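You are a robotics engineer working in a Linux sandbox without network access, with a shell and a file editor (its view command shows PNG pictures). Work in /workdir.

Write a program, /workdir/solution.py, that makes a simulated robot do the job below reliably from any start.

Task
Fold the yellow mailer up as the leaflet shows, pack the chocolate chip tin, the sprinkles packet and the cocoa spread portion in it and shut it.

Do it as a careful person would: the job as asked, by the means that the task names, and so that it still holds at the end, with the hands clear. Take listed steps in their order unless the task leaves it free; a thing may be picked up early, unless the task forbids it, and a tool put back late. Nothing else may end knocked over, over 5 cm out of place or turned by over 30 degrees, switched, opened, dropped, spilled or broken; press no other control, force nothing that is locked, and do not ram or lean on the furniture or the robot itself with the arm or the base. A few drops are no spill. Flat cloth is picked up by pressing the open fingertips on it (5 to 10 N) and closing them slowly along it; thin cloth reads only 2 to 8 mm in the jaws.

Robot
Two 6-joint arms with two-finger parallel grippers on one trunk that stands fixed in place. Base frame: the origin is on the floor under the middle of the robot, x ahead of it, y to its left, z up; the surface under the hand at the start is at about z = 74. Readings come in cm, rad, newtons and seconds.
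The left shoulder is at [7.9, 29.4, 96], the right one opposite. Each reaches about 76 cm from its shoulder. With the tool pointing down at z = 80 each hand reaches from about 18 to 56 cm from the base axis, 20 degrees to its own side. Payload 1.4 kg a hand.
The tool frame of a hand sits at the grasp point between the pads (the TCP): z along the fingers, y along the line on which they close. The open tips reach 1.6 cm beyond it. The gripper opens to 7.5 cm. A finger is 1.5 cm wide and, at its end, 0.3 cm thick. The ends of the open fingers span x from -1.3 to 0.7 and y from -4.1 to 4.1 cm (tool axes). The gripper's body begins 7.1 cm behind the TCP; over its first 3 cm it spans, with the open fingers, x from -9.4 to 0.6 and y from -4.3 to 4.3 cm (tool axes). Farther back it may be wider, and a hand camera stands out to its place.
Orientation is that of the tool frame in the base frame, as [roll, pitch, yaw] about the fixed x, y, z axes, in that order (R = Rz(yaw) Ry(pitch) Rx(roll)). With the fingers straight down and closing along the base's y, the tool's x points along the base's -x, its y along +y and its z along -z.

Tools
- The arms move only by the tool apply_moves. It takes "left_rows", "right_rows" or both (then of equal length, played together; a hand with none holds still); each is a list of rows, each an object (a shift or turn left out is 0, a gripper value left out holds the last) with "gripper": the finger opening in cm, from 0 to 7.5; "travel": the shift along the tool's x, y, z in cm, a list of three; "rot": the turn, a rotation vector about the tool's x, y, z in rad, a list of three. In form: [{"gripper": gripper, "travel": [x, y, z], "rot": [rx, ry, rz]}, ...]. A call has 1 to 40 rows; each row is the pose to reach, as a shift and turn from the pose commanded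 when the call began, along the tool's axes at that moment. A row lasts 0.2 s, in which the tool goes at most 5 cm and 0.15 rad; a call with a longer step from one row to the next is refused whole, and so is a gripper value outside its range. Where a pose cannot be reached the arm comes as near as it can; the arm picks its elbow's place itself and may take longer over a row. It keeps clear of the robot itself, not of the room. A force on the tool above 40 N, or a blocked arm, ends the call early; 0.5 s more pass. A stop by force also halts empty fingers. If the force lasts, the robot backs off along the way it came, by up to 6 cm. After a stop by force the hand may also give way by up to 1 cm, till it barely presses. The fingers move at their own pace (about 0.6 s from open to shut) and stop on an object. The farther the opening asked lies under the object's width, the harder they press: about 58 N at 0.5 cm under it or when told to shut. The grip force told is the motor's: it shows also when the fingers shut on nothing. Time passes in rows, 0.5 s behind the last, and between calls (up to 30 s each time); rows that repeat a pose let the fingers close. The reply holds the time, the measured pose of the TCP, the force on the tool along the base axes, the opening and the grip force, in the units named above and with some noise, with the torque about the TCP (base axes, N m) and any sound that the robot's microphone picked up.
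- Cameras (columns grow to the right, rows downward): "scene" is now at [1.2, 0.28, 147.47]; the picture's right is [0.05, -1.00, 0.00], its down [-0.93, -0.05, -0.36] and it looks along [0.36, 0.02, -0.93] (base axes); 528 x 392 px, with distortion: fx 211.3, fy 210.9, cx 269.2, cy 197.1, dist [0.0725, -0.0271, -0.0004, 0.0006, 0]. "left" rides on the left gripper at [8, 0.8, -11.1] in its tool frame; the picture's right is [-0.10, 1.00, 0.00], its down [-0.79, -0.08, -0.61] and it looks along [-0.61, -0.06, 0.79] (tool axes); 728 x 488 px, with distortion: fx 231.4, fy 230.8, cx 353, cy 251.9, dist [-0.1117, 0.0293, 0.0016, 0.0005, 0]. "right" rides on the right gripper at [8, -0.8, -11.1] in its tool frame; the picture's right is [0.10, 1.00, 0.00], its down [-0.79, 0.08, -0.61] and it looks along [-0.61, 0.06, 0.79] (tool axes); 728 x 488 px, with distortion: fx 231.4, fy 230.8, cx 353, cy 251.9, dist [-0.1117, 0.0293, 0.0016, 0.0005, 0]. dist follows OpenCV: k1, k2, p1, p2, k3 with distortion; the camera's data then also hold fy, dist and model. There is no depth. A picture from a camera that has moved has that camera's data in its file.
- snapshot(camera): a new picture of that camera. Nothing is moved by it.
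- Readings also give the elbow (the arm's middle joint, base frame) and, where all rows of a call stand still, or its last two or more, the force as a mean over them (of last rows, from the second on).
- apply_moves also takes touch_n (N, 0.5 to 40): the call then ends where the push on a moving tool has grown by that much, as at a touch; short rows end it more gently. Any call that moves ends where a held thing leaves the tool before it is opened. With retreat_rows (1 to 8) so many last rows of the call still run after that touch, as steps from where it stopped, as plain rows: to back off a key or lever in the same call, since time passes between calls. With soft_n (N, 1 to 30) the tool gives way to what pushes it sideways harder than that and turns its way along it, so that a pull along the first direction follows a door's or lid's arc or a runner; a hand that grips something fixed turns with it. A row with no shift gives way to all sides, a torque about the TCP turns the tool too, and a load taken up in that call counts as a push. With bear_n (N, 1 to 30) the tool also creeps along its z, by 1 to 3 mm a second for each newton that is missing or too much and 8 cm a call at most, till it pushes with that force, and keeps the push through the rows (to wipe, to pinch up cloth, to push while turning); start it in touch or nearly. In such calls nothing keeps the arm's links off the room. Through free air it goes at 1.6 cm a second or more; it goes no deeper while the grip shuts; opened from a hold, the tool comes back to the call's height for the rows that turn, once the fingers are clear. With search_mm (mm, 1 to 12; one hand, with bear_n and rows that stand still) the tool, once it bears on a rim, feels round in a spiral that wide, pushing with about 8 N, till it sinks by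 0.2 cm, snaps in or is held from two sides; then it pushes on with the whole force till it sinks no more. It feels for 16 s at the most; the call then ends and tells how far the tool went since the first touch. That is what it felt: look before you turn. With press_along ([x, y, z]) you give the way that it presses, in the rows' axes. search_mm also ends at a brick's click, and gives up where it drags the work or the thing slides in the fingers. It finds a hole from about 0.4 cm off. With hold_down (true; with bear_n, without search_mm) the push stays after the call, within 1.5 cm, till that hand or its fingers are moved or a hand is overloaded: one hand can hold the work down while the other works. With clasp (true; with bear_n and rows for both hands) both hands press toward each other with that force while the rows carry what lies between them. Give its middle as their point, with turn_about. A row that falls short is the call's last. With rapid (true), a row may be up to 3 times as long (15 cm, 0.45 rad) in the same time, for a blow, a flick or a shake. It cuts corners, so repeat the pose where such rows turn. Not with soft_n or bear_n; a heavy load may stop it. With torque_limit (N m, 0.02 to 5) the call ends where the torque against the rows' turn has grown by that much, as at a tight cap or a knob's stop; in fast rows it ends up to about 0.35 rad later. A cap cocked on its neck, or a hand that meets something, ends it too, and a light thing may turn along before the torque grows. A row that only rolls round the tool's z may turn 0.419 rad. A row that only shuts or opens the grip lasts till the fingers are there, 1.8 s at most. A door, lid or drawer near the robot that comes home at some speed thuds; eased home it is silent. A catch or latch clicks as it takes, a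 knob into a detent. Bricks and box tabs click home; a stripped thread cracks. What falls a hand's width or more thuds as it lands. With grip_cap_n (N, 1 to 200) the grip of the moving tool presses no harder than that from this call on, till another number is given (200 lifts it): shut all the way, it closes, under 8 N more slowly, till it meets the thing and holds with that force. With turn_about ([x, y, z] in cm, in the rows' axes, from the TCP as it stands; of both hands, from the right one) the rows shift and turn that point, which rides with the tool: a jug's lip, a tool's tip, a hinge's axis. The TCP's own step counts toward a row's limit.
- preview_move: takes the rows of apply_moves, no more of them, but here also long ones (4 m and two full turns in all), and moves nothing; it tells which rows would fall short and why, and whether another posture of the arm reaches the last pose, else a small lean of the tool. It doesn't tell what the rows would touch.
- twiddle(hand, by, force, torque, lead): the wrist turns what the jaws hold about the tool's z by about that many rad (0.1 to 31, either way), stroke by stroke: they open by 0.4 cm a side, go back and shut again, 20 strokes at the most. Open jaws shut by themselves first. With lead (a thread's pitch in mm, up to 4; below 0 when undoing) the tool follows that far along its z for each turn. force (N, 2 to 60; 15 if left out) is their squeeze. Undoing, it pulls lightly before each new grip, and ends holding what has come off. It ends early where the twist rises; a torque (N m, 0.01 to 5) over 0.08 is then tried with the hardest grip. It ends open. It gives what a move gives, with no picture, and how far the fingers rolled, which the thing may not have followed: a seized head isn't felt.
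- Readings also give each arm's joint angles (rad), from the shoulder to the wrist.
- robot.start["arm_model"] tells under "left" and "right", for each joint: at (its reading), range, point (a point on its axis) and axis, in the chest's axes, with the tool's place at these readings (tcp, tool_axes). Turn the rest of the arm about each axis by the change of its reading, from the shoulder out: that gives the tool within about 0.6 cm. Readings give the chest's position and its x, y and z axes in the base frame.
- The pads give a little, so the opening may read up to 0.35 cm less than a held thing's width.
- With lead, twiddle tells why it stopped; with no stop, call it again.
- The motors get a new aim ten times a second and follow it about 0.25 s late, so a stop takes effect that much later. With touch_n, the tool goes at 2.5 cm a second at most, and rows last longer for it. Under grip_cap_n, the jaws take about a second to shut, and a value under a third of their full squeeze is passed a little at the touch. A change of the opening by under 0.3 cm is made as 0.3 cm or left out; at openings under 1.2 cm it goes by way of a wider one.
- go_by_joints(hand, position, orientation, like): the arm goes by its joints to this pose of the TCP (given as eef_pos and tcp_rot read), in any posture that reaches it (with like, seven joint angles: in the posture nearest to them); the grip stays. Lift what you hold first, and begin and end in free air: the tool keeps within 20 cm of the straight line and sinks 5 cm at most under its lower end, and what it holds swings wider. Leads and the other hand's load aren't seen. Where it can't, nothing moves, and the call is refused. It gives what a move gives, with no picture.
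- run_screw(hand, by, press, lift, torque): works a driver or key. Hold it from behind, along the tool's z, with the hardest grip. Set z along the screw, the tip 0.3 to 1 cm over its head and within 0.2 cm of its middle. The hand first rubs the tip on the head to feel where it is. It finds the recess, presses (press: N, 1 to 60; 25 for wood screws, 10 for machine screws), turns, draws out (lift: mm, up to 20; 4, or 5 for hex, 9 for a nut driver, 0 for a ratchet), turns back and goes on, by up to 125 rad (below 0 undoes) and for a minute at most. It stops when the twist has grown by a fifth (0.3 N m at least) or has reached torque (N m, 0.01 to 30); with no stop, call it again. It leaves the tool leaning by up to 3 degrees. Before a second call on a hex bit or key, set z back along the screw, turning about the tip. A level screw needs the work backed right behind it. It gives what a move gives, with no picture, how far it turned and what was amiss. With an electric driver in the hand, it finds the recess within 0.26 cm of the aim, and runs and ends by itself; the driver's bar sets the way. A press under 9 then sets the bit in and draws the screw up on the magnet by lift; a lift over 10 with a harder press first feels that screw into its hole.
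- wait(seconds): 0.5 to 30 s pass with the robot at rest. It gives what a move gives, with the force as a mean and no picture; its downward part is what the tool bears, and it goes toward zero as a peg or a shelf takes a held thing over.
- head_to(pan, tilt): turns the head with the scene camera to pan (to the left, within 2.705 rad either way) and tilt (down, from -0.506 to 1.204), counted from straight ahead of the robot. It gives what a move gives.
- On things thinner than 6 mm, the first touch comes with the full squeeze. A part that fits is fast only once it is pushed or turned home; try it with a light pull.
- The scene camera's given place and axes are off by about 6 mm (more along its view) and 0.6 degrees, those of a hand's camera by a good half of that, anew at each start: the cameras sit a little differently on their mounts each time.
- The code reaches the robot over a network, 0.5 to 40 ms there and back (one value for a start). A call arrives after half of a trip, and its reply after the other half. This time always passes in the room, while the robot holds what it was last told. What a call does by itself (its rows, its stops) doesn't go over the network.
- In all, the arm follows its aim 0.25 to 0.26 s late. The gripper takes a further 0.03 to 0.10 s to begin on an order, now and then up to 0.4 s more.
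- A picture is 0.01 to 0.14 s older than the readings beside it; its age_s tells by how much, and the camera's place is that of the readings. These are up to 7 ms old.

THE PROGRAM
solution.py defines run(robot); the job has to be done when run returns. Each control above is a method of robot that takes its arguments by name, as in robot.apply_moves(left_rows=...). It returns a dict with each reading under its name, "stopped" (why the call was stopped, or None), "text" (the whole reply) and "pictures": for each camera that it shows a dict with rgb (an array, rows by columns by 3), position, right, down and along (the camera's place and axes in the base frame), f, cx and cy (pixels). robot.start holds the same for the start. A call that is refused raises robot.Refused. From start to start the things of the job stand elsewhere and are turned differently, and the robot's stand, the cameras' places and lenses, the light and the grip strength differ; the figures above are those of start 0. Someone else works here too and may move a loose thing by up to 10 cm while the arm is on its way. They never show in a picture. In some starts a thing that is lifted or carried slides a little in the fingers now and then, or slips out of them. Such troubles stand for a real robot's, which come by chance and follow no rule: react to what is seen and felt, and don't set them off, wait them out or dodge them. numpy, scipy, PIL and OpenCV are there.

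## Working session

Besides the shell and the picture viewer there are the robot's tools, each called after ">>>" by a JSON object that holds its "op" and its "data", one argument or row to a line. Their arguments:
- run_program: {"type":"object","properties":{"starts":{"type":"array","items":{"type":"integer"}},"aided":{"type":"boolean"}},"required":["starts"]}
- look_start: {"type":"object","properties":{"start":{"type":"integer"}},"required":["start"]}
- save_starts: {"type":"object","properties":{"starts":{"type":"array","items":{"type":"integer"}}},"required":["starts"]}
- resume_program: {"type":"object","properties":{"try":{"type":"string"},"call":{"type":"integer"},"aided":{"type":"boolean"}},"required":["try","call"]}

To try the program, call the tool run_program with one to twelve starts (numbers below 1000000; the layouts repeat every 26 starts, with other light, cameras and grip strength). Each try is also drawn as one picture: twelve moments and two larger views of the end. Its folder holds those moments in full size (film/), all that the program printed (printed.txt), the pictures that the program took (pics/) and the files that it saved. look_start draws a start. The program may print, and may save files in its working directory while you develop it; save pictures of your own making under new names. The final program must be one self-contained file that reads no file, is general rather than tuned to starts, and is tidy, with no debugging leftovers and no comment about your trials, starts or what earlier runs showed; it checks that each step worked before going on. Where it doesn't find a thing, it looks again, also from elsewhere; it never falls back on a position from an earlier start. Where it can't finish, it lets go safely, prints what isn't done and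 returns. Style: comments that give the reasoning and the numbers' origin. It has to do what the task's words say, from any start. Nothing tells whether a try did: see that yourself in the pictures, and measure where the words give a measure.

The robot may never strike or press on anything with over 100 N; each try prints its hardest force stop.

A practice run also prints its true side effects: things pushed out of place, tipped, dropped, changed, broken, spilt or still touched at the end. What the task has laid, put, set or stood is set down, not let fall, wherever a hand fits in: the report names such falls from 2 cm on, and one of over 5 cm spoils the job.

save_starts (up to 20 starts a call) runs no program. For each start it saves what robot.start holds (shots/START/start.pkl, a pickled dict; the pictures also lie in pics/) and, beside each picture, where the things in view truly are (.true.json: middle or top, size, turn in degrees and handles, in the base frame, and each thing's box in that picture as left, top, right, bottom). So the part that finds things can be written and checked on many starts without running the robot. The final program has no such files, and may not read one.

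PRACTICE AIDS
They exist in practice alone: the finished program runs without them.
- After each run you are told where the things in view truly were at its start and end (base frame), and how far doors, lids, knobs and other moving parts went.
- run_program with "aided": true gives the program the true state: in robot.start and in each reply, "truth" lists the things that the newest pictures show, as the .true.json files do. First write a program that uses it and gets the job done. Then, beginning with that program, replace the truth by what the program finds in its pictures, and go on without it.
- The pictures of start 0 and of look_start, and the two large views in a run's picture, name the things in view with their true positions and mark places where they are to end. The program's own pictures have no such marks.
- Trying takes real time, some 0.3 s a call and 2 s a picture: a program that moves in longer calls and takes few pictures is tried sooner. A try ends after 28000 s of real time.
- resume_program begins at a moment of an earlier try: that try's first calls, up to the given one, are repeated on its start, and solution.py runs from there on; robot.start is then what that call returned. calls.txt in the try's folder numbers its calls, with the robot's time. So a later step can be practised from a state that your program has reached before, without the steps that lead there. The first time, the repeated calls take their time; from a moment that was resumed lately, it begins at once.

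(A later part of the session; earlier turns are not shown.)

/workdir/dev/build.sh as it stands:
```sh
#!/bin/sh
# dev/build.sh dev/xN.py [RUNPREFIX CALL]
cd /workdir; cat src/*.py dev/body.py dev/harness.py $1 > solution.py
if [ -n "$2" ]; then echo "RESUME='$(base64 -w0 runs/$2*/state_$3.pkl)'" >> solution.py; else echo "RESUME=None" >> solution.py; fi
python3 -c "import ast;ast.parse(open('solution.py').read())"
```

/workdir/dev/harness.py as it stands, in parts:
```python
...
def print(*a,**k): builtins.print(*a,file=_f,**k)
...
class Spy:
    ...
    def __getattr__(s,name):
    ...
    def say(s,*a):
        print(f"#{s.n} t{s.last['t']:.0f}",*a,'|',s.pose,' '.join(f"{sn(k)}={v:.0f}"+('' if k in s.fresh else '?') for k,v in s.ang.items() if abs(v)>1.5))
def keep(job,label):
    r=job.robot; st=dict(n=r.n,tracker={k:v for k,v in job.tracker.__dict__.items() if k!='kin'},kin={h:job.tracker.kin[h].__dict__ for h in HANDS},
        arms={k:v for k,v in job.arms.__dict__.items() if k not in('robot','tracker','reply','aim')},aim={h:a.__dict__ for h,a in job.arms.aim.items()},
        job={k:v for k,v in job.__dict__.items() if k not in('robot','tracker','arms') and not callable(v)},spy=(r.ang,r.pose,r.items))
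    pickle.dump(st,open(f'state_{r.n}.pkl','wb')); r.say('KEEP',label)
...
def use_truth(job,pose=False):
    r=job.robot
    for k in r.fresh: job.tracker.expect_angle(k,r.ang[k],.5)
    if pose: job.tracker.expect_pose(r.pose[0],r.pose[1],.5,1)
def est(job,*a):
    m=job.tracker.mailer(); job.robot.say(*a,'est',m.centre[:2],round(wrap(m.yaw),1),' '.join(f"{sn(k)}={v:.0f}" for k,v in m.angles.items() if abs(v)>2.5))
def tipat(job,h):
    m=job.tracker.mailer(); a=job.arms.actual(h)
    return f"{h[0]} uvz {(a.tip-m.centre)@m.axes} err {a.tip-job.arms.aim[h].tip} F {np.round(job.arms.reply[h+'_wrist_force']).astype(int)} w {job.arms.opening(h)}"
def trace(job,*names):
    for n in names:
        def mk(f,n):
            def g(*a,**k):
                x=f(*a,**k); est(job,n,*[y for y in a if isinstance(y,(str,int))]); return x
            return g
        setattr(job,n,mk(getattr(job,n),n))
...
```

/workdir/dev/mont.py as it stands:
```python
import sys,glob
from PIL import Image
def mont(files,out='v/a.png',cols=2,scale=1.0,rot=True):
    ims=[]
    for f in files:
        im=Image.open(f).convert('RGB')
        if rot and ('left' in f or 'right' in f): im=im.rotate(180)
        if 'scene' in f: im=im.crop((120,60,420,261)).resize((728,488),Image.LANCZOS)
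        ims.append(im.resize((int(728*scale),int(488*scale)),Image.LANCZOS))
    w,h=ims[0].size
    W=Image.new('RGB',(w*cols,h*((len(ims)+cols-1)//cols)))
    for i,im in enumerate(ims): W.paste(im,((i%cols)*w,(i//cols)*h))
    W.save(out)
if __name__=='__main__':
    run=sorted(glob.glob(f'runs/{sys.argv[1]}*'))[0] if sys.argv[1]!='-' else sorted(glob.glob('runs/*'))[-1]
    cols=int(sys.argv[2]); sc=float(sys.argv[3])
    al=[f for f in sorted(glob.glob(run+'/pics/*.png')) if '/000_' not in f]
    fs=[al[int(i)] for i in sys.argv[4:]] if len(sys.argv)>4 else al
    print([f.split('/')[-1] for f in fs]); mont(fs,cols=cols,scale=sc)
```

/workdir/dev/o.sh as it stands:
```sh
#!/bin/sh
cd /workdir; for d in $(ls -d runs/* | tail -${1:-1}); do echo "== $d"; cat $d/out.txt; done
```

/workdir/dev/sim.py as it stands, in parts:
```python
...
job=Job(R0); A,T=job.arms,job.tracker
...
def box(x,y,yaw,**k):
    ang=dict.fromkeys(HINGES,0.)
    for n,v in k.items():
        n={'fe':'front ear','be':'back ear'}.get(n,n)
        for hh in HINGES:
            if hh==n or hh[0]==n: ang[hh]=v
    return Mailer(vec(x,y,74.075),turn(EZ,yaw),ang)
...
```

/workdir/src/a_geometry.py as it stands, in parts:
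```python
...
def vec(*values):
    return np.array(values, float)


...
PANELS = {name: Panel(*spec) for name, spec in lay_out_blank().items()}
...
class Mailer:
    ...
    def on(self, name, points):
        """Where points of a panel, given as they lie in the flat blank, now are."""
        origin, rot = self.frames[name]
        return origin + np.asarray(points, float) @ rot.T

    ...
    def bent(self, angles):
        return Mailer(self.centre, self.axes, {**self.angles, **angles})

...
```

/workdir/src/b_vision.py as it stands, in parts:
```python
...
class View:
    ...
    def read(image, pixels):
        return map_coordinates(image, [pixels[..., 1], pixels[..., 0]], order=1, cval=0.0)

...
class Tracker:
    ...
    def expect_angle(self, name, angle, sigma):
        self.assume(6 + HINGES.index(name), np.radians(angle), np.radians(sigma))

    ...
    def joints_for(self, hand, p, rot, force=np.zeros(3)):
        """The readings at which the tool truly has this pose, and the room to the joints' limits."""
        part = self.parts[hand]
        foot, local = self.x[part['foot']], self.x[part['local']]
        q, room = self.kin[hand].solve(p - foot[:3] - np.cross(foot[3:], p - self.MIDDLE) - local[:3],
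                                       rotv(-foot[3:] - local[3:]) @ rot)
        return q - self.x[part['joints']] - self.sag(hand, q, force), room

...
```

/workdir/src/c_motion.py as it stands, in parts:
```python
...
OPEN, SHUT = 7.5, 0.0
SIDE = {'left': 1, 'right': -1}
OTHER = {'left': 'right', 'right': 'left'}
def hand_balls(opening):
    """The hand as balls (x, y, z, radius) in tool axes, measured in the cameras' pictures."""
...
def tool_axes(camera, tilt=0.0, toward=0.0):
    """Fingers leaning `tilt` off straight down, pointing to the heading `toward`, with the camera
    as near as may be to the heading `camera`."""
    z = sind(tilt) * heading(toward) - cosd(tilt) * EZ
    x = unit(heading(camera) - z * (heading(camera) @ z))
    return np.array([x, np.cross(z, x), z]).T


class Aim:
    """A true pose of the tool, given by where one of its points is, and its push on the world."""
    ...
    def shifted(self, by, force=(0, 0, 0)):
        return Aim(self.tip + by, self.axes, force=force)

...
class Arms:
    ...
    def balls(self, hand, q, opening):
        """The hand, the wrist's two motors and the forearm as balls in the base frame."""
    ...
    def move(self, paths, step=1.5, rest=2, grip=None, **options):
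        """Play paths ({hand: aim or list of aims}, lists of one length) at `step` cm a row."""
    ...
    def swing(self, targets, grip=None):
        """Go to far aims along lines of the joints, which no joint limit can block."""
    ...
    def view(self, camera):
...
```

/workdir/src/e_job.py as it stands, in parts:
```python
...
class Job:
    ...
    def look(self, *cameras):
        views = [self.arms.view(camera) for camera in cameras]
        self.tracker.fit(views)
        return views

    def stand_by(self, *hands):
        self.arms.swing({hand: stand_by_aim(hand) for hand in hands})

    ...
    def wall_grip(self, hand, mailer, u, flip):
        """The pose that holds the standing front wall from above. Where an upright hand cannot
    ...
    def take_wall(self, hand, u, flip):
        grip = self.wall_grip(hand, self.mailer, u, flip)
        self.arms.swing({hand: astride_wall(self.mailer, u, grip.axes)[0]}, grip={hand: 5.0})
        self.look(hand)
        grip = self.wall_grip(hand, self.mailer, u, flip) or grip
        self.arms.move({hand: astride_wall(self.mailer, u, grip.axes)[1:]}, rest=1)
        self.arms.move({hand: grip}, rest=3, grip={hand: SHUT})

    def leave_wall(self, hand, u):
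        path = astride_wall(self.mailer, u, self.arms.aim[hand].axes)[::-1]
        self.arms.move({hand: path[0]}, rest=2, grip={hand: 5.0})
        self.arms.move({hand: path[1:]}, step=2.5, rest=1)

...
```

```bash
cd /workdir && sh dev/o.sh
```

```text
== runs/031_start4
#35 t98 fold_front est [34.43  0.15] -90.1 front=83 | ([34.8, -0.1, 74.1], -89.0, 0) front=81
   moved 43 ['_run_code', 'carry', 'move'] ([40.4, 6.1, 74.2], -159.0, 1)
   moved 57 ['_run_code', 'carry', 'move'] ([50.7, 3.8, 74.3], 91.0, 1)
#64 t148 carry 90 -1 est [50.66  3.66] 90.2 front=82 | ([50.7, 3.8, 74.1], 90.0, 0) front=81
#64 t148 KEEP O2 | ([50.7, 3.8, 74.1], 90.0, 0) front=81
#77 t197 fold_back est [50.66  3.68] 90.1 front=82 back=84 | ([50.8, 3.8, 74.1], 90.0, 0) front=81 back=78
#80 t205 KEEP back | ([50.8, 3.8, 74.1], 90.0, 0) front=81 back=78
   moved 85 ['_run_code', 'carry', 'move'] ([43.9, 4.5, 74.9], -130.0, 8)
   moved 86 ['_run_code', 'carry', 'move'] ([43.3, 2.8, 74.5], -109.0, 4)
   moved 98 ['_run_code', 'carry', 'move'] ([43.4, 0.2, 74.2], -90.0, 1)
#104 t250 carry -90 1 est [43.02  0.02] -90.0 front=82 back=77 lid=4 | ([43.2, 0.3, 74.1], -90.0, 0) front=81 back=72
#106 t254 KEEP O1 | ([43.2, 0.3, 74.1], -90.0, 0) front=81? back=72?
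#106 t254 end | ([43.2, 0.3, 74.1], -90.0, 0) front=81? back=72?
```

View /workdir/runs/031_start4/film.png

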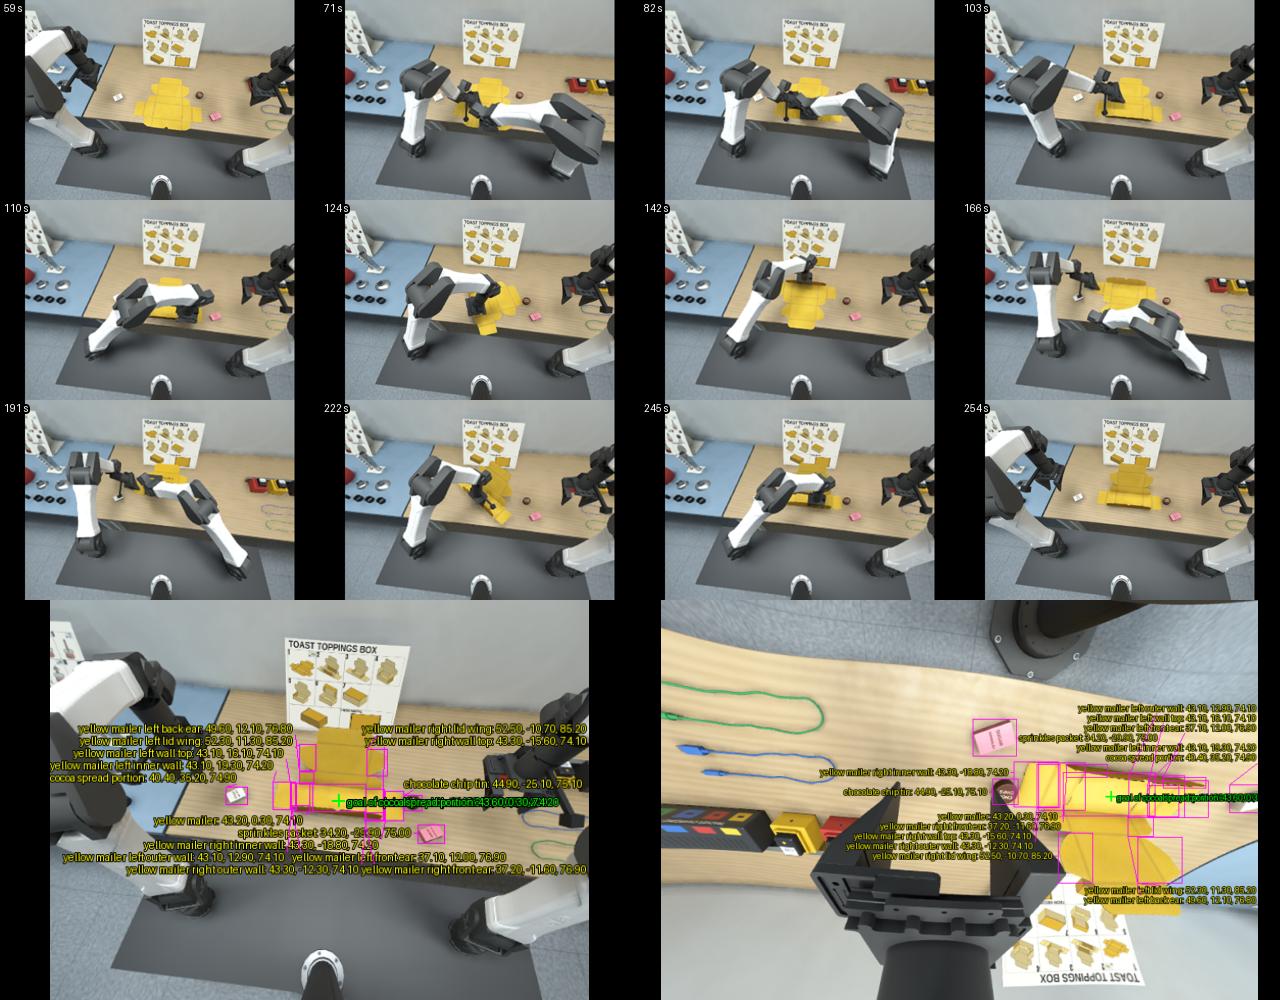

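```bash
cd /workdir; ls runs/031_start4 runs/031_start4/pics | head -80; tail -5 runs/031_start4/calls.txt
```

```text
runs/031_start4:
calls.txt
film
film.png
log.pkl
out.txt
pics
printed.txt
solution.py
state_106.pkl
state_64.pkl
state_80.pkl

runs/031_start4/pics:
030_scene.json
030_scene.png
036_right.json
036_right.png
043_right.json
043_right.png
053_left.json
053_left.png
054_scene.json
054_scene.png
057_left.json
057_left.png
069_left.json
069_left.png
070_scene.json
070_scene.png
074_left.json
074_left.png
084_left.json
084_left.png
085_scene.json
085_scene.png
090_right.json
090_right.png
095_right.json
095_right.png
105_left.json
105_left.png
106_scene.json
106_scene.png
108_left.json
108_left.png
118_left.json
118_left.png
119_scene.json
119_scene.png
122_left.json
122_left.png
131_left.json
131_left.png
132_scene.json
132_scene.png
134_scene.json
134_scene.png
102 249.6 s apply_moves
103 249.6 s snapshot
104 249.6 s snapshot
105 254.3 s apply_moves
106 254.3 s snapshot
```

```bash
cd /workdir && cat > dev/t14.py <<'E'
exec(open('dev/sim.py').read())
import itertools
def clear(h,aim,w,m,own=(),oth=None,ntip=6):
    q,room=T.joints_for(h,aim.p,aim.axes); P,r=A.balls(h,q,w); best=(9,'')
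    for name,panel in PANELS.items():
        o,R=m.frames[name]; l=(P-o)@R; d=np.hypot(np.maximum((l@panel.normals.T-panel.offsets).max(1),0),l[:,2])-r
        if name in own: d=d[ntip:]+0.7
        if d.min()<best[0]: best=(round(float(d.min()),1),name)
    t=(P[:,2]-r-74).min()
    if t<best[0]: best=(round(t,1),'table')
    if oth is not None:
        d=(np.linalg.norm(P[:,None]-oth[0],axis=-1)-r[:,None]-oth[1]).min()-1
        if d<best[0]: best=(round(d,1),'arm')
    return room,best
if __name__=='__main__':
  for X in (43,):
    m0=box(X,0,-90,front=88,back=76)
    g=job.wall_grip('left',m0,-6.5,-1) or job.wall_grip('left',m0,-6.5,1); print(g.axes)
    oth=A.balls('left',T.joints_for('left',g.p,g.axes)[0],0)
    for ear,sv in (('front ear',-1),('back ear',1)):
      for angs in ((0,20,45),(45,70,90,120),(120,140,160),(0,20,45,70,90,120,140,160)):
        res=[]
        for cam,tilt,to in itertools.product(range(90,330,15),(0,10,20,30,40,50),range(0,181,30)):
            if tilt==0 and to: continue
            R=tool_axes(cam,tilt,to); worst=(9,''); rm=9
            for a in angs:
                m=m0.bent({(ear,1):a}); aim=Aim(m.on((ear,1),vec(13,sv*8.8,-0.5)),R)
                room,b=clear('right',aim,0,m,[(ear,1)],oth); rm=min(rm,room)
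                if b[0]<worst[0]: worst=b+(a,)
                if rm<.1 or worst[0]<-.5: break
            else: res.append((worst[0],round(rm,2),cam,tilt,to,worst[1:]))
        res.sort(key=lambda r:-min(r[0],1.5)-.3*r[1]); print(ear,angs,len(res)); [print('   ',*r) for r in res[:5]]
E
python3 dev/t14.py
```

```text
[[-0.  1.  0.]
 [ 1.  0.  0.]
 [-0.  0. -1.]]
front ear (0, 20, 45) 409
    2.0 1.03 225 30 90 (('front ear', 1), 0)
    2.1 1.03 240 30 90 (('front ear', 1), 0)
    2.0 1.02 150 30 90 (('front ear', 1), 0)
    2.0 1.02 165 30 90 (('front ear', 1), 0)
    2.1 1.02 180 30 90 (('front ear', 1), 0)
front ear (45, 70, 90, 120) 222
    1.7 1.1 195 20 60 (('front ear', 1), 120)
    1.8 1.08 180 20 60 (('front ear', 1), 120)
    1.9 1.06 165 20 60 (('front ear', 1), 120)
    2.0 1.03 150 20 60 (('front ear', 1), 120)
    1.6 0.93 150 10 60 (('wing', 1), 90)
front ear (120, 140, 160) 115
    1.3 0.26 105 30 150 ('arm', 160)
    1.3 0.15 90 30 150 ('front', 160)
    1.0 0.88 225 40 90 ('front', 160)
    1.1 0.5 105 40 120 ('front', 160)
    0.9 1.03 180 30 90 (('wing', 1), 120)
front ear (0, 20, 45, 70, 90, 120, 140, 160) 111
    1.3 0.26 105 30 150 ('arm', 160)
    1.3 0.15 90 30 150 ('front', 160)
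    1.1 0.5 105 40 120 ('front', 160)
    1.0 0.66 135 50 90 ('front', 160)
    0.9 0.98 135 30 90 ('front', 160)
back ear (0, 20, 45) 152
    1.9 1.0 165 40 60 (('back ear', 1), 0)
    1.7 0.99 135 40 60 (('back ear', 1), 20)
    1.8 0.99 150 40 60 (('back ear', 1), 20)
    1.6 0.94 135 30 30 (('wing', 1), 0)
    1.5 0.89 165 40 30 (('wing', 1), 0)
back ear (45, 70, 90, 120) 108
    1.8 0.9 195 40 30 (('wing', 1), 45)
    1.7 0.9 210 40 30 ('arm', 120)
    1.8 0.89 180 40 30 (('wing', 1), 45)
    1.9 0.87 240 50 60 (('back ear', 1), 45)
    1.9 0.86 165 40 30 (('back ear', 1), 45)
back ear (120, 140, 160) 39
    1.5 0.75 180 50 30 ('back', 160)
    1.5 0.73 165 50 30 ('back', 160)
    1.4 0.77 195 50 30 ('arm', 160)
    1.3 0.9 240 50 60 ('back', 160)
    1.2 0.25 90 50 60 ('back', 160)
back ear (0, 20, 45, 70, 90, 120, 140, 160) 29
    1.5 0.71 180 50 30 ('back', 160)
    1.5 0.69 165 50 30 ('back', 160)
    1.2 0.25 90 50 60 ('table', 0)
    1.2 0.21 90 40 60 ('back', 160)
    1.0 0.52 105 50 60 (('wing', 1), 160)
```

```bash
cd /workdir && cat >> dev/sim.py <<'E'
def standoff(m,name,pt,R,w,sign=-1):
    """aim with tip at pt of the panel, moved off along the normal till the fingers just touch"""
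    o,F=m.frames[name]; P=PANELS[name]; B=hand_balls(w)[:16]; n=F[:,2]*sign
    aim=Aim(m.on(name,pt),R); l=(aim.p+B[:,:3]@R.T-o)@F
    be=np.maximum((l@P.normals.T-P.offsets).max(1),0); ok=be<B[:,3]
    off=(np.sqrt(np.maximum(B[:,3]**2-be**2,0))-sign*l[:,2])[ok].max()
    return aim.shifted(off*n),off
def clear(h,aim,w,m,own=(),oth=None):
    q,room=T.joints_for(h,aim.p,aim.axes); P,r=A.balls(h,q,w); best=(9,'')
    for name,panel in PANELS.items():
        o,R=m.frames[name]; l=(P-o)@R; d=np.hypot(np.maximum((l@panel.normals.T-panel.offsets).max(1),0),l[:,2])-r
        if name in own: d=d[16:]
        if d.min()<best[0]: best=(round(float(d.min()),1),name)
    t=(P[:,2]-r-74)[2:].min()
    if t<best[0]: best=(round(t,1),'table')
    if oth is not None:
        d=(np.linalg.norm(P[:,None]-oth[0],axis=-1)-r[:,None]-oth[1]).min()-1
        if d<best[0]: best=(round(d,1),'arm')
    return room,best
E
cat > dev/t14.py <<'E'
exec(open('dev/sim.py').read())
import itertools
m0=box(43,0,-90,front=88,back=76)
g=job.wall_grip('left',m0,-6.5,-1) or job.wall_grip('left',m0,-6.5,1)
oth=A.balls('left',T.joints_for('left',g.p,g.axes)[0],0)
for ear,sv in (('front ear',-1),('back ear',1)):
  for angs in ((0,20,45),(45,70,90),(90,120),(120,140,160),(0,20,45,70,90,120,140,160)):
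    res=[]
    for cam,tilt,to in itertools.product(range(90,330,30),(0,10,20,30,40,50),range(0,181,15)):
        if tilt==0 and to: continue
        R=tool_axes(cam,tilt,to); worst=(9,''); rm=9; mo=0
        for a in angs:
            m=m0.bent({(ear,1):a}); aim,off=standoff(m,(ear,1),vec(13,sv*8.8,0),R,0); mo=max(mo,off)
            room,b=clear('right',aim,0,m,[(ear,1)],oth); rm=min(rm,room)
            if b[0]<worst[0]: worst=b+(a,)
            if rm<.1 or worst[0]<-.5 or mo>1.6: break
        else: res.append((worst[0],round(rm,2),round(mo,1),cam,tilt,to,worst[1:]))
    res.sort(key=lambda r:-min(r[0],1.5)-.3*r[1]+.5*r[2]); print(ear,angs,len(res)); [print('   ',*r) for r in res[:4]]
E
python3 dev/t14.py
```

```text
front ear (0, 20, 45) 271
    2.0 0.33 0.3 210 50 30 ('front', 45)
    2.0 0.32 0.3 180 50 15 ('front', 45)
    2.8 0.31 0.3 180 50 30 ('front', 45)
    2.9 0.27 0.3 150 50 30 (('outer', 1), 0)
front ear (45, 70, 90) 292
    2.5 0.78 0.3 240 50 75 ('front', 90)
    2.9 0.75 0.3 210 50 75 (('outer', 1), 45)
    2.9 0.74 0.3 180 50 75 (('outer', 1), 45)
    2.8 0.9 0.4 150 40 75 (('wing', 1), 90)
front ear (90, 120) 228
    1.9 1.09 0.4 150 30 75 (('wing', 1), 120)
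    2.4 0.85 0.3 120 40 90 ('front', 120)
    1.9 0.84 0.3 270 40 105 ('arm', 120)
    2.1 0.8 0.3 120 40 75 ('front', 120)
front ear (120, 140, 160) 123
    1.0 1.11 0.5 180 30 75 ('front', 160)
    1.0 0.84 0.4 120 40 105 ('front', 160)
    1.2 0.14 0.4 90 30 150 ('front', 160)
    1.2 0.12 0.4 90 30 165 ('front', 160)
front ear (0, 20, 45, 70, 90, 120, 140, 160) 89
    1.0 0.9 1.1 180 30 75 ('front', 160)
    0.9 0.89 1.1 210 30 75 ('front', 160)
    0.9 0.95 1.2 150 20 75 ('front', 160)
    0.8 0.77 1.0 210 30 60 ('arm', 160)
back ear (0, 20, 45) 47
    1.7 0.74 0.7 150 40 90 (('wing', 1), 20)
    1.9 0.67 0.7 180 50 90 (('wing', 1), 45)
    2.8 0.66 0.7 150 50 90 ('table', 0)
    2.1 0.79 0.9 120 40 90 (('wing', 1), 45)
back ear (45, 70, 90) 131
    2.1 0.89 0.4 120 40 75 (('wing', 1), 90)
    1.5 1.0 0.5 150 40 60 (('wing', 1), 90)
    1.6 0.66 0.3 120 50 90 (('wing', 1), 90)
    2.8 0.72 0.4 120 50 75 ('table', 45)
back ear (90, 120) 132
    2.7 0.82 0.2 270 50 75 (('wing', 1), 120)
    1.9 0.75 0.2 270 50 60 ('arm', 120)
    2.1 0.88 0.3 270 40 75 ('arm', 120)
    2.8 0.87 0.3 240 50 60 ('back', 120)
back ear (120, 140, 160) 48
    1.2 0.76 0.3 180 50 30 ('back', 160)
    1.1 0.92 0.3 240 50 60 ('back', 160)
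    1.1 0.84 0.4 270 50 75 (('wing', 1), 160)
    1.2 0.25 0.3 90 50 45 ('back', 160)
back ear (0, 20, 45, 70, 90, 120, 140, 160) 3
    0.3 0.24 1.4 90 50 75 (('wing', 1), 160)
    0.2 0.73 1.5 120 50 60 (('wing', 1), 160)
    -0.4 0.25 1.0 90 50 105 (('wing', 1), 160)
```

```bash
cd /workdir && cat >> src/e_job.py <<'E'

    def hold_wall(self, hand):
        """Grip the front wall near this hand's end, the camera outward."""
        self.take_wall(hand, -6.5 * SIDE[hand], -SIDE[hand])

    def fold_ear(self, hand, ear, most=155, hold=3):
        """Sweep the shut fingertips round the ear's crease. They point at its outer face, and the
        hand stays out from under the lid's wing."""
        s, mailer = -SIDE[hand], self.mailer
        name, front = (ear, s), ear == 'front ear'

        def at(angle, u=13.0, off=0.0):
            toward, tilt, gap = (np.interp(angle, [0, 70, 160], values) for values in (
                ([45, 75, 80], [40, 40, 32], [0.4, 0.4, 0.5]) if front else
                ([100, 72, 35], [45, 45, 50], [0.9, 0.4, 0.3])))
            place = mailer.bent({name: angle}).on(name, vec(s * u, -8.8 if front else 8.8, -gap - off))
            return Aim(place, tool_axes(mailer.yaw - 90, tilt, mailer.yaw + 90 + s * toward))

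        now = mailer.angles[name]
        self.arms.swing({hand: at(now, 18, 1)}, grip={hand: SHUT})
        self.arms.move({hand: [at(now, 13, 1)] + [at(a) for a in np.linspace(now, most, 12)]}, step=1)
        self.robot.wait(seconds=hold)
        self.arms.move({hand: [at(a) for a in (130, 110, 90, 70)] + [at(70, 13, 5)]}, rest=0)
        self.tracker.expect_angle(name, 82, 10)
E
cat > dev/x9.py <<'E'
def trial(job):
    A,T,r=job.arms,job.tracker,job.robot
    trace(job,'fold_ear','hold_wall','leave_wall')
    w0=r.wait
    def wait(**k):
        x=r.__getattr__('wait')(**k); A.view(H[0]); r.say('held',tipat(job,H[0])); return x
    r.wait=wait
    use_truth(job)
    for hand in ('right','left'):
        H=[hand]; o=OTHER[hand]
        job.hold_wall(o); keep(job,'hold')
        job.fold_ear(hand,'front ear'); job.look(hand); est(job)
        job.fold_ear(hand,'back ear'); job.look(hand); est(job)
        job.stand_by(hand); job.leave_wall(o,-6.5*SIDE[o]); job.stand_by(o); job.look('scene'); est(job)
    keep(job,'ears')
E
sh dev/build.sh dev/x9.py 031 106
```

```text
(no output)
```

>>> {"op": "resume_program", "data": {
  "try": "runs/031_start4",
  "call": 106,
  "aided": true
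}}

```text
start 4: the program ran to its end; ended at 276 s after 10 calls; force stops 0; side effects: tb box front is still touched; picture: runs/032_start4/film.png
truly, at the start (base frame, cm): yellow mailer middle [42.9, 2.3, 74.1], turned -93.0 degrees; chocolate chip tin middle [49.0, -20.5, 75.1], turned -142.0 degrees; yellow mailer inside top [43.3, 2.3, 74.2], turned -93.0 degrees; sprinkles packet middle [42.1, -30.5, 75.0], turned 30.0 degrees; cocoa spread portion middle [40.4, 35.2, 74.9], turned -142.0 degrees; yellow mailer right front ear middle [33.8, -9.0, 74.1], turned to -0.0 degrees (shut 90.0, open 0.0); yellow mailer right wall top middle [42.0, -13.5, 74.1], turned to 0.0 degrees (shut 90.0, open 0.0); yellow mailer right outer wall middle [42.2, -10.2, 74.1], turned to -0.0 degrees (shut 90.0, open 0.0); yellow mailer right inner wall middle [41.8, -16.6, 74.1], turned to 0.0 degrees (shut 90.0, open 0.0); yellow mailer left front ear middle [35.1, 14.6, 74.1], turned to -0.0 degrees (shut 90.0, open 0.0); yellow mailer front wall middle [34.3, 2.8, 74.1], turned to 0.0 degrees (shut 90.0, open 0.0); yellow mailer left outer wall middle [43.6, 14.9, 74.1], turned to -0.0 degrees (shut 90.0, open 0.0); yellow mailer left wall top middle [43.8, 18.2, 74.1], turned to 0.0 degrees (shut 90.0, open 0.0); yellow mailer left inner wall middle [44.0, 21.3, 74.1], turned to 0.0 degrees (shut 90.0, open 0.0); yellow mailer right back ear middle [50.7, -9.9, 74.1], turned to 0.0 degrees (shut 90.0, open 0.0); yellow mailer back wall middle [51.5, 1.9, 74.1], turned to -0.0 degrees (shut 90.0, open 0.0)
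truly, at the end (base frame, cm): yellow mailer middle [42.9, 0.2, 74.2], turned -90.0 degrees; chocolate chip tin middle [44.9, -25.1, 75.1], turned -92.0 degrees; yellow mailer inside top [43.3, 0.2, 74.3], turned -90.0 degrees; sprinkles packet middle [34.2, -29.9, 75.0], turned 27.0 degrees; cocoa spread portion middle [40.4, 35.2, 74.9], turned -142.0 degrees; yellow mailer left front ear middle [37.3, 12.0, 77.1], turned to -0.1 degrees (shut 90.0, open 0.0); yellow mailer right wall top middle [42.9, -15.6, 74.2], turned to -0.2 degrees (shut 90.0, open 0.0); yellow mailer right inner wall middle [42.9, -18.8, 74.2], turned to 0.2 degrees (shut 90.0, open 0.0); yellow mailer front wall middle [37.3, 0.2, 77.2], turned to 89.9 degrees (shut 90.0, open 0.0); yellow mailer right outer wall middle [42.9, -12.4, 74.2], turned to 0.3 degrees (shut 90.0, open 0.0); yellow mailer right front ear middle [39.8, -9.2, 77.0], turned to 88.9 degrees (shut 90.0, open 0.0); yellow mailer left outer wall middle [42.8, 12.8, 74.2], turned to 0.4 degrees (shut 90.0, open 0.0); yellow mailer left wall top middle [42.8, 16.1, 74.2], turned to 0.1 degrees (shut 90.0, open 0.0); yellow mailer right back ear middle [49.5, -11.6, 76.8], turned to -0.3 degrees (shut 90.0, open 0.0); yellow mailer left back ear middle [49.4, 12.1, 76.8], turned to -0.3 degrees (shut 90.0, open 0.0); yellow mailer back wall middle [49.5, 0.2, 76.9], turned to 71.0 degrees (shut 90.0, open 0.0)
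truly, parts that move: yellow mailer right front ear turns from 90 (shut) to 0 (open) degrees: -0 at the start, -0.2 to 154.9 on the way, 88.9 at the end; yellow mailer right wall top turns from 90 (shut) to 0 (open) degrees: 0 at the start, -0.2 to 0.1 on the way, -0.2 at the end; yellow mailer right outer wall turns from 90 (shut) to 0 (open) degrees: -0 at the start, -0 to 0.8 on the way, 0.3 at the end; yellow mailer right inner wall turns from 90 (shut) to 0 (open) degrees: 0 at the start, 0 to 0.3 on the way, 0.2 at the end; yellow mailer left front ear turns from 90 (shut) to 0 (open) degrees: -0 at the start, -0.1 to -0 on the way, -0.1 at the end; yellow mailer front wall turns from 90 (shut) to 0 (open) degrees: 0 at the start, 0 to 137 on the way, 89.9 at the end; yellow mailer left outer wall turns from 90 (shut) to 0 (open) degrees: -0 at the start, -0 to 0.4 on the way, 0.4 at the end; yellow mailer left wall top turns from 90 (shut) to 0 (open) degrees: 0 at the start, -0.1 to 0.1 on the way, 0.1 at the end
```

```bash
cd /workdir && sh dev/o.sh
```

```text
== runs/032_start4
#110 t262 hold_wall left est [43.08  0.06] -90.0 front=82 back=77 lid=4 | ([42.8, 0.2, 74.2], -90.0, 1) front=90 back=71
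#110 t262 KEEP hold | ([42.8, 0.2, 74.2], -90.0, 1) front=90 back=71
#114 t274 held r uvz [ 6.29 -3.81  3.34] err [ 0.26 -0.03 -0.11] F [ 2  0 -1] w 0.0 | ([42.9, 0.2, 74.2], -90.0, 1) fe+=155 front=90 back=71
#115 t276 fold_ear right front ear est [43.08  0.06] -90.0 front=82 back=77 lid=4 fe+=82 | ([42.9, 0.2, 74.2], -90.0, 1) fe+=89 front=90 back=71
#116 t276 est [43.07  0.06] -90.1 front=82 back=77 lid=4 fe+=82 | ([42.9, 0.2, 74.2], -90.0, 1) fe+=89 front=90 back=71
    job.fold_ear(hand,'back ear'); job.look(hand); est(job)
  File "solution.py", line 1204, in g
    x=f(*a,**k); est(job,n,*[y for y in a if isinstance(y,(str,int))]); return x
  File "solution.py", line 1091, in fold_ear
    self.arms.swing({hand: at(now, 18, 1)}, grip={hand: SHUT})
  File "solution.py", line 794, in swing
    paths = {hand: self.route(hand, aim, max(self.opening(hand), grip.get(hand, 0)), mailer)
  File "solution.py", line 770, in route
    raise Failed(f'the {hand} hand cannot reach {aim.tip.round()}')
<run_path>.Failed: the right hand cannot reach [ 51. -18.  77.]

#116 t276 end | ([42.9, 0.2, 74.2], -90.0, 1) fe+=89 front=90 back=71
```

```bash
cd /workdir && cat > dev/t15.py <<'E'
exec(open('dev/sim.py').read())
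print(np.degrees(T.kin['right'].limits).round().tolist())
for X,Y in ((43,0),(45,0),(45,5)):
  m=box(X,Y,-90,front=88,back=71)
  for to in (100,90,80):
    for u in (18,15.5,13):
        a=Aim(m.on(('back ear',1),vec(u,8.8,-1.9)),tool_axes(180,45,to)); q,room=T.joints_for('right',a.p,a.axes); print(X,Y,to,u,a.tip,round(room,2),np.degrees(q).round())
E
python3 dev/t15.py
```

```text
[[-148.0, 173.0], [-88.0, 118.0], [2.0, 175.0], [-88.0, 88.0], [2.0, 178.0], [-118.0, 118.0]]
43 0 100 18 [ 51.44 -18.    76.48] -0.11 [-0. 85. 23. 82. 46. -7.]
43 0 100 15.5 [ 51.44 -15.5   76.48] -0.04 [ 2. 82. 29. 76. 45. -4.]
43 0 100 13 [ 51.44 -13.    76.48] -0.0 [ 5. 81. 32. 72. 45.  0.]
43 0 90 18 [ 51.44 -18.    76.48] 0.55 [-1. 68. 56. 56. 45. -1.]
43 0 90 15.5 [ 51.44 -15.5   76.48] 0.62 [ 2. 67. 58. 52. 45.  3.]
43 0 90 13 [ 51.44 -13.    76.48] 0.68 [ 5. 67. 60. 49. 45.  7.]
43 0 80 18 [ 51.44 -18.    76.48] 0.76 [-1. 59. 74. 38. 45.  5.]
43 0 80 15.5 [ 51.44 -15.5   76.48] 0.77 [ 2. 58. 76. 34. 46.  9.]
43 0 80 13 [ 51.44 -13.    76.48] 0.78 [ 5. 58. 77. 31. 47. 13.]
45 0 100 18 [ 53.44 -18.    76.48] -0.58 [-0. 90. 14. 87. 46. -7.]
45 0 100 15.5 [ 53.44 -15.5   76.48] -0.52 [ 2. 90. 14. 84. 45. -4.]
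45 0 100 13 [ 53.44 -13.    76.48] -0.48 [ 5. 90. 14. 82. 45.  0.]
45 0 90 18 [ 53.44 -18.    76.48] 0.2 [-1. 75. 42. 64. 45. -1.]
45 0 90 15.5 [ 53.44 -15.5   76.48] 0.28 [ 2. 74. 45. 60. 45.  3.]
45 0 90 13 [ 53.44 -13.    76.48] 0.33 [ 4. 73. 46. 56. 45.  6.]
45 0 80 18 [ 53.44 -18.    76.48] 0.76 [-1. 64. 65. 43. 45.  5.]
45 0 80 15.5 [ 53.44 -15.5   76.48] 0.77 [ 2. 63. 67. 39. 46.  9.]
45 0 80 13 [ 53.44 -13.    76.48] 0.78 [ 4. 63. 68. 36. 47. 13.]
45 5 100 18 [ 53.44 -13.    76.48] -0.48 [ 5. 90. 14. 82. 45.  0.]
45 5 100 15.5 [ 53.44 -10.5   76.48] -0.46 [ 8. 90. 14. 79. 45.  4.]
45 5 100 13 [53.44 -8.   76.48] -0.47 [10. 90. 14. 77. 45.  7.]
45 5 90 18 [ 53.44 -13.    76.48] 0.33 [ 4. 73. 46. 56. 45.  6.]
45 5 90 15.5 [ 53.44 -10.5   76.48] 0.35 [ 7. 73. 47. 53. 45. 10.]
45 5 90 13 [53.44 -8.   76.48] 0.34 [10. 73. 47. 50. 46. 14.]
45 5 80 18 [ 53.44 -13.    76.48] 0.78 [ 4. 63. 68. 36. 47. 13.]
45 5 80 15.5 [ 53.44 -10.5   76.48] 0.79 [ 7. 62. 68. 33. 47. 17.]
45 5 80 13 [53.44 -8.   76.48] 0.81 [10. 63. 67. 31. 48. 20.]
```

```bash
cd /workdir && sed -i 's/(\[100, 72, 35\], \[45, 45, 50\], \[0.9, 0.4, 0.3\])/([88, 72, 35], [45, 45, 50], [1.0, 0.4, 0.3])/; s/most=155, hold=3/most=150, hold=3/' src/e_job.py && sh dev/build.sh dev/x9.py 031 106
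```

```text
(no output)
```

>>> {"op": "resume_program", "data": {
  "try": "runs/031_start4",
  "call": 106,
  "aided": true
}}

```text
start 4: the program ran to its end; ended at 346 s after 42 calls; force stops 0; side effects: none; picture: runs/033_start4/film.png
truly, at the start (base frame, cm): yellow mailer middle [42.9, 2.3, 74.1], turned -93.0 degrees; chocolate chip tin middle [49.0, -20.5, 75.1], turned -142.0 degrees; yellow mailer inside top [43.3, 2.3, 74.2], turned -93.0 degrees; sprinkles packet middle [42.1, -30.5, 75.0], turned 30.0 degrees; cocoa spread portion middle [40.4, 35.2, 74.9], turned -142.0 degrees; yellow mailer right front ear middle [33.8, -9.0, 74.1], turned to -0.0 degrees (shut 90.0, open 0.0); yellow mailer right wall top middle [42.0, -13.5, 74.1], turned to 0.0 degrees (shut 90.0, open 0.0); yellow mailer right outer wall middle [42.2, -10.2, 74.1], turned to -0.0 degrees (shut 90.0, open 0.0); yellow mailer right inner wall middle [41.8, -16.6, 74.1], turned to 0.0 degrees (shut 90.0, open 0.0); yellow mailer left front ear middle [35.1, 14.6, 74.1], turned to -0.0 degrees (shut 90.0, open 0.0); yellow mailer front wall middle [34.3, 2.8, 74.1], turned to 0.0 degrees (shut 90.0, open 0.0); yellow mailer left outer wall middle [43.6, 14.9, 74.1], turned to -0.0 degrees (shut 90.0, open 0.0); yellow mailer left wall top middle [43.8, 18.2, 74.1], turned to 0.0 degrees (shut 90.0, open 0.0); yellow mailer left inner wall middle [44.0, 21.3, 74.1], turned to 0.0 degrees (shut 90.0, open 0.0); yellow mailer right back ear middle [50.7, -9.9, 74.1], turned to 0.0 degrees (shut 90.0, open 0.0); yellow mailer back wall middle [51.5, 1.9, 74.1], turned to -0.0 degrees (shut 90.0, open 0.0)
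truly, at the end (base frame, cm): yellow mailer middle [43.3, 0.1, 74.1], turned -90.0 degrees; chocolate chip tin middle [44.8, -25.4, 75.1], turned -90.0 degrees; yellow mailer inside top [43.7, 0.1, 74.2], turned -90.0 degrees; sprinkles packet middle [34.2, -29.9, 75.0], turned 27.0 degrees; cocoa spread portion middle [40.4, 35.2, 74.9], turned -142.0 degrees; yellow mailer right inner wall middle [43.3, -19.0, 74.1], turned to 0.2 degrees (shut 90.0, open 0.0); yellow mailer left inner wall middle [43.2, 19.1, 74.2], turned to 0.2 degrees (shut 90.0, open 0.0); yellow mailer right wall top middle [43.3, -15.8, 74.1], turned to -0.2 degrees (shut 90.0, open 0.0); yellow mailer left wall top middle [43.2, 15.9, 74.2], turned to 0.1 degrees (shut 90.0, open 0.0); yellow mailer right lid wing middle [51.3, -10.9, 85.5], turned to 2.2 degrees (shut 90.0, open 0.0); yellow mailer left lid wing middle [51.2, 11.1, 85.5], turned to 1.4 degrees (shut 90.0, open 0.0); yellow mailer right front ear middle [39.7, -9.5, 77.3], turned to 85.7 degrees (shut 90.0, open 0.0); yellow mailer right outer wall middle [43.3, -12.5, 74.1], turned to 0.0 degrees (shut 90.0, open 0.0); yellow mailer left front ear middle [39.7, 9.3, 77.3], turned to 91.2 degrees (shut 90.0, open 0.0); yellow mailer left outer wall middle [43.2, 12.6, 74.1], turned to 0.5 degrees (shut 90.0, open 0.0); yellow mailer right back ear middle [47.7, -10.9, 77.3], turned to 48.4 degrees (shut 90.0, open 0.0)
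truly, parts that move: yellow mailer right front ear turns from 90 (shut) to 0 (open) degrees: -0 at the start, -0.1 to 149.7 on the way, 85.7 at the end; yellow mailer right wall top turns from 90 (shut) to 0 (open) degrees: 0 at the start, -0.2 to 0 on the way, -0.2 at the end; yellow mailer right outer wall turns from 90 (shut) to 0 (open) degrees: -0 at the start, -0 to 0.8 on the way, 0 at the end; yellow mailer right inner wall turns from 90 (shut) to 0 (open) degrees: 0 at the start, 0 to 0.2 on the way, 0.2 at the end; yellow mailer left front ear turns from 90 (shut) to 0 (open) degrees: -0 at the start, -0.1 to 158.9 on the way, 91.2 at the end; yellow mailer front wall turns from 90 (shut) to 0 (open) degrees: 0 at the start, 0 to 91.4 on the way, 81.6 at the end; yellow mailer left outer wall turns from 90 (shut) to 0 (open) degrees: -0 at the start, -0 to 0.8 on the way, 0.5 at the end; yellow mailer left wall top turns from 90 (shut) to 0 (open) degrees: 0 at the start, 0 to 0.1 on the way, 0.1 at the end
```

```bash
cd /workdir && sh dev/o.sh
```

```text
== runs/033_start4
#110 t262 hold_wall left est [43.08  0.06] -90.0 front=82 back=77 lid=4 | ([42.8, 0.2, 74.2], -90.0, 1) front=90 back=71
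#110 t262 KEEP hold | ([42.8, 0.2, 74.2], -90.0, 1) front=90 back=71
#114 t274 held r uvz [ 6.55 -3.59  3.32] err [ 0.22 -0.12 -0.15] F [ 0 -1  0] w 0.0 | ([42.9, 0.3, 74.2], -90.0, 1) fe+=150 front=90 back=71
#115 t276 fold_ear right front ear est [43.08  0.06] -90.0 front=82 back=77 lid=4 fe+=82 | ([42.9, 0.3, 74.2], -90.0, 1) fe+=86 front=90 back=71
#116 t276 est [43.08  0.06] -90.1 front=82 back=77 lid=4 fe+=82 | ([42.9, 0.3, 74.2], -90.0, 1) fe+=86 front=90 back=71
   moved 118 ['_run_code', 'fold_ear', 'move'] ([43.2, 1.6, 74.3], -87.0, 1)
#120 t288 held r uvz [8.39 4.55 2.73] err [ 0.24 -2.05 -0.87] F [ 1 -5 -1] w 0.0 | ([43.2, 1.6, 74.3], -87.0, 1) fe+=86 front=91 be+=77 back=82 w+=16
#121 t291 fold_ear right back ear est [43.08  0.06] -90.1 front=82 back=77 lid=4 fe+=82 be+=82 | ([43.3, 1.2, 74.2], -88.0, 1) fe+=86 front=90 be+=48 back=82? w+=2
#122 t291 est [43.12  0.11] -89.8 front=82 back=77 lid=4 fe+=82 be+=82 | ([43.3, 1.2, 74.2], -88.0, 1) fe+=86 front=90 be+=48 back=82? w+=2
#125 t296 leave_wall left est [43.12  0.11] -89.8 front=82 back=77 lid=4 fe+=82 be+=82 | ([43.4, 1.0, 74.1], -89.0, 0) fe+=86 front=81 be+=48? back=77 w+=2?
#127 t300 est [43.15  0.16] -89.7 front=82 back=77 lid=4 fe+=82 be+=76 | ([43.4, 1.0, 74.1], -89.0, 0) fe+=86 front=81? be+=48? back=77? w+=2
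#131 t308 hold_wall right est [43.15  0.18] -89.7 front=82 back=77 lid=4 fe+=82 be+=76 | ([43.0, 1.1, 74.2], -89.0, 1) fe+=86 front=90 be+=48 back=75 w+=2
#131 t308 KEEP hold | ([43.0, 1.1, 74.2], -89.0, 1) fe+=86 front=90 be+=48 back=75 w+=2
#135 t320 held l uvz [-6.5  -3.78  3.3 ] err [ 0.04  0.07 -0.18] F [ 0  1 -1] w 0.0 | ([43.2, 0.9, 74.2], -89.0, 0) fe+=86 fe-=159 front=90 be+=48 back=75 w+=2?
#136 t322 fold_ear left front ear est [43.15  0.18] -89.7 front=82 back=77 lid=4 fe+=82 be+=76 fe-=82 | ([43.2, 0.9, 74.2], -89.0, 0) fe+=86 fe-=91 front=90 be+=48 back=75 w+=2?
#137 t322 est [43.14  0.22] -89.6 front=82 back=76 lid=4 fe+=87 be+=73 fe-=82 | ([43.2, 0.9, 74.2], -89.0, 0) fe+=86 fe-=91 front=90 be+=48 back=75 w+=2?
   moved 139 ['_run_code', 'fold_ear', 'move'] ([43.4, -0.7, 74.2], -92.0, 1)
#141 t334 held l uvz [-8.61  4.57  2.55] err [ 0.24  2.27 -1.05] F [1 4 0] w 0.0 | ([43.4, -0.7, 74.2], -92.0, 1) fe+=86 fe-=91 front=91 be+=48 back=75? be-=71 w-=11 w+=2?
   moved 142 ['_run_code', 'fold_ear', 'move'] ([43.3, 0.0, 74.2], -90.0, 1)
#142 t336 fold_ear left back ear est [43.14  0.22] -89.6 front=82 back=76 lid=4 fe+=87 be+=73 fe-=82 be-=82 | ([43.3, 0.0, 74.2], -90.0, 1) fe+=86 fe-=91 front=90 be+=48 back=75? be-=41 w+=2?
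#143 t336 est [43.15  0.19] -89.8 front=82 back=76 lid=3 fe+=90 be+=72 fe-=82 be-=82 | ([43.3, 0.0, 74.2], -90.0, 1) fe+=86 fe-=91 front=90 be+=48 back=75? be-=41 w+=2?
#146 t342 leave_wall right est [43.15  0.19] -89.8 front=82 back=76 lid=3 fe+=90 be+=72 fe-=82 be-=82 | ([43.3, 0.1, 74.1], -90.0, 0) fe+=86 fe-=91 front=82 be+=48 back=78 be-=41? w+=2
#148 t346 est [43.14  0.14] -89.8 front=82 back=77 lid=3 fe+=90 be+=70 fe-=82 be-=78 | ([43.3, 0.1, 74.1], -90.0, 0) fe+=86 fe-=91 front=82? be+=48 back=78? be-=41? w+=2
#148 t346 KEEP ears | ([43.3, 0.1, 74.1], -90.0, 0) fe+=86 fe-=91 front=82? be+=48 back=78? be-=41? w+=2
#148 t346 end | ([43.3, 0.1, 74.1], -90.0, 0) fe+=86 fe-=91 front=82? be+=48 back=78? be-=41? w+=2
```

```bash
cd /workdir && python3 dev/mont.py 033 2 0.9 2 3 8 9; ls runs/033_start4/pics/*.png | tr '\n' ' '
```

```text
['146_right.png', '148_right.png', '169_left.png', '171_left.png']
runs/033_start4/pics/137_scene.png runs/033_start4/pics/139_left.png runs/033_start4/pics/146_right.png runs/033_start4/pics/148_right.png runs/033_start4/pics/153_right.png runs/033_start4/pics/155_right.png runs/033_start4/pics/160_scene.png runs/033_start4/pics/162_right.png runs/033_start4/pics/169_left.png runs/033_start4/pics/171_left.png runs/033_start4/pics/176_left.png runs/033_start4/pics/178_left.png runs/033_start4/pics/183_scene.png 
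```

View /workdir/v/a.png

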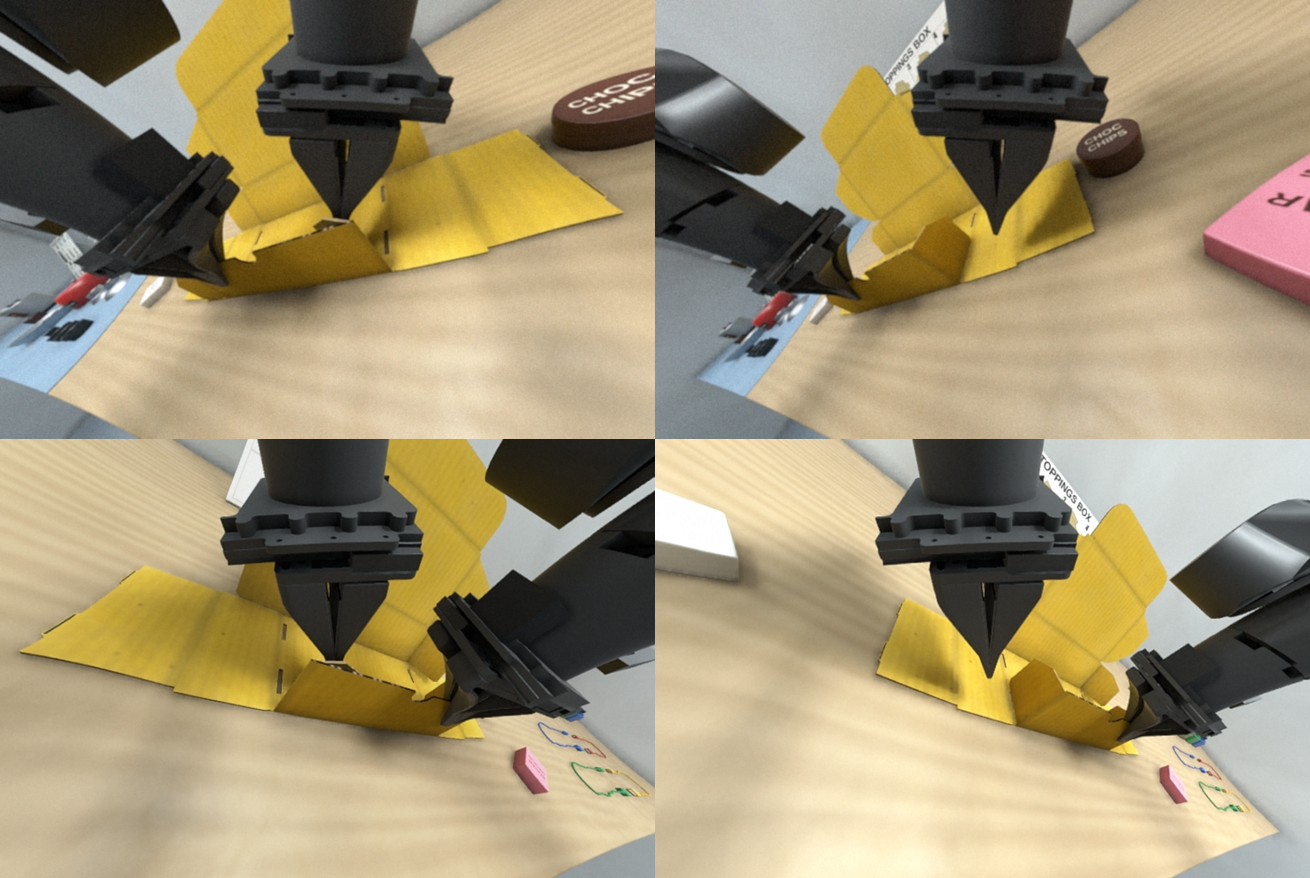

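```bash
cd /workdir && python3 dev/mont.py 033 2 0.9 4 10
```

```text
['153_right.png', '176_left.png']
```

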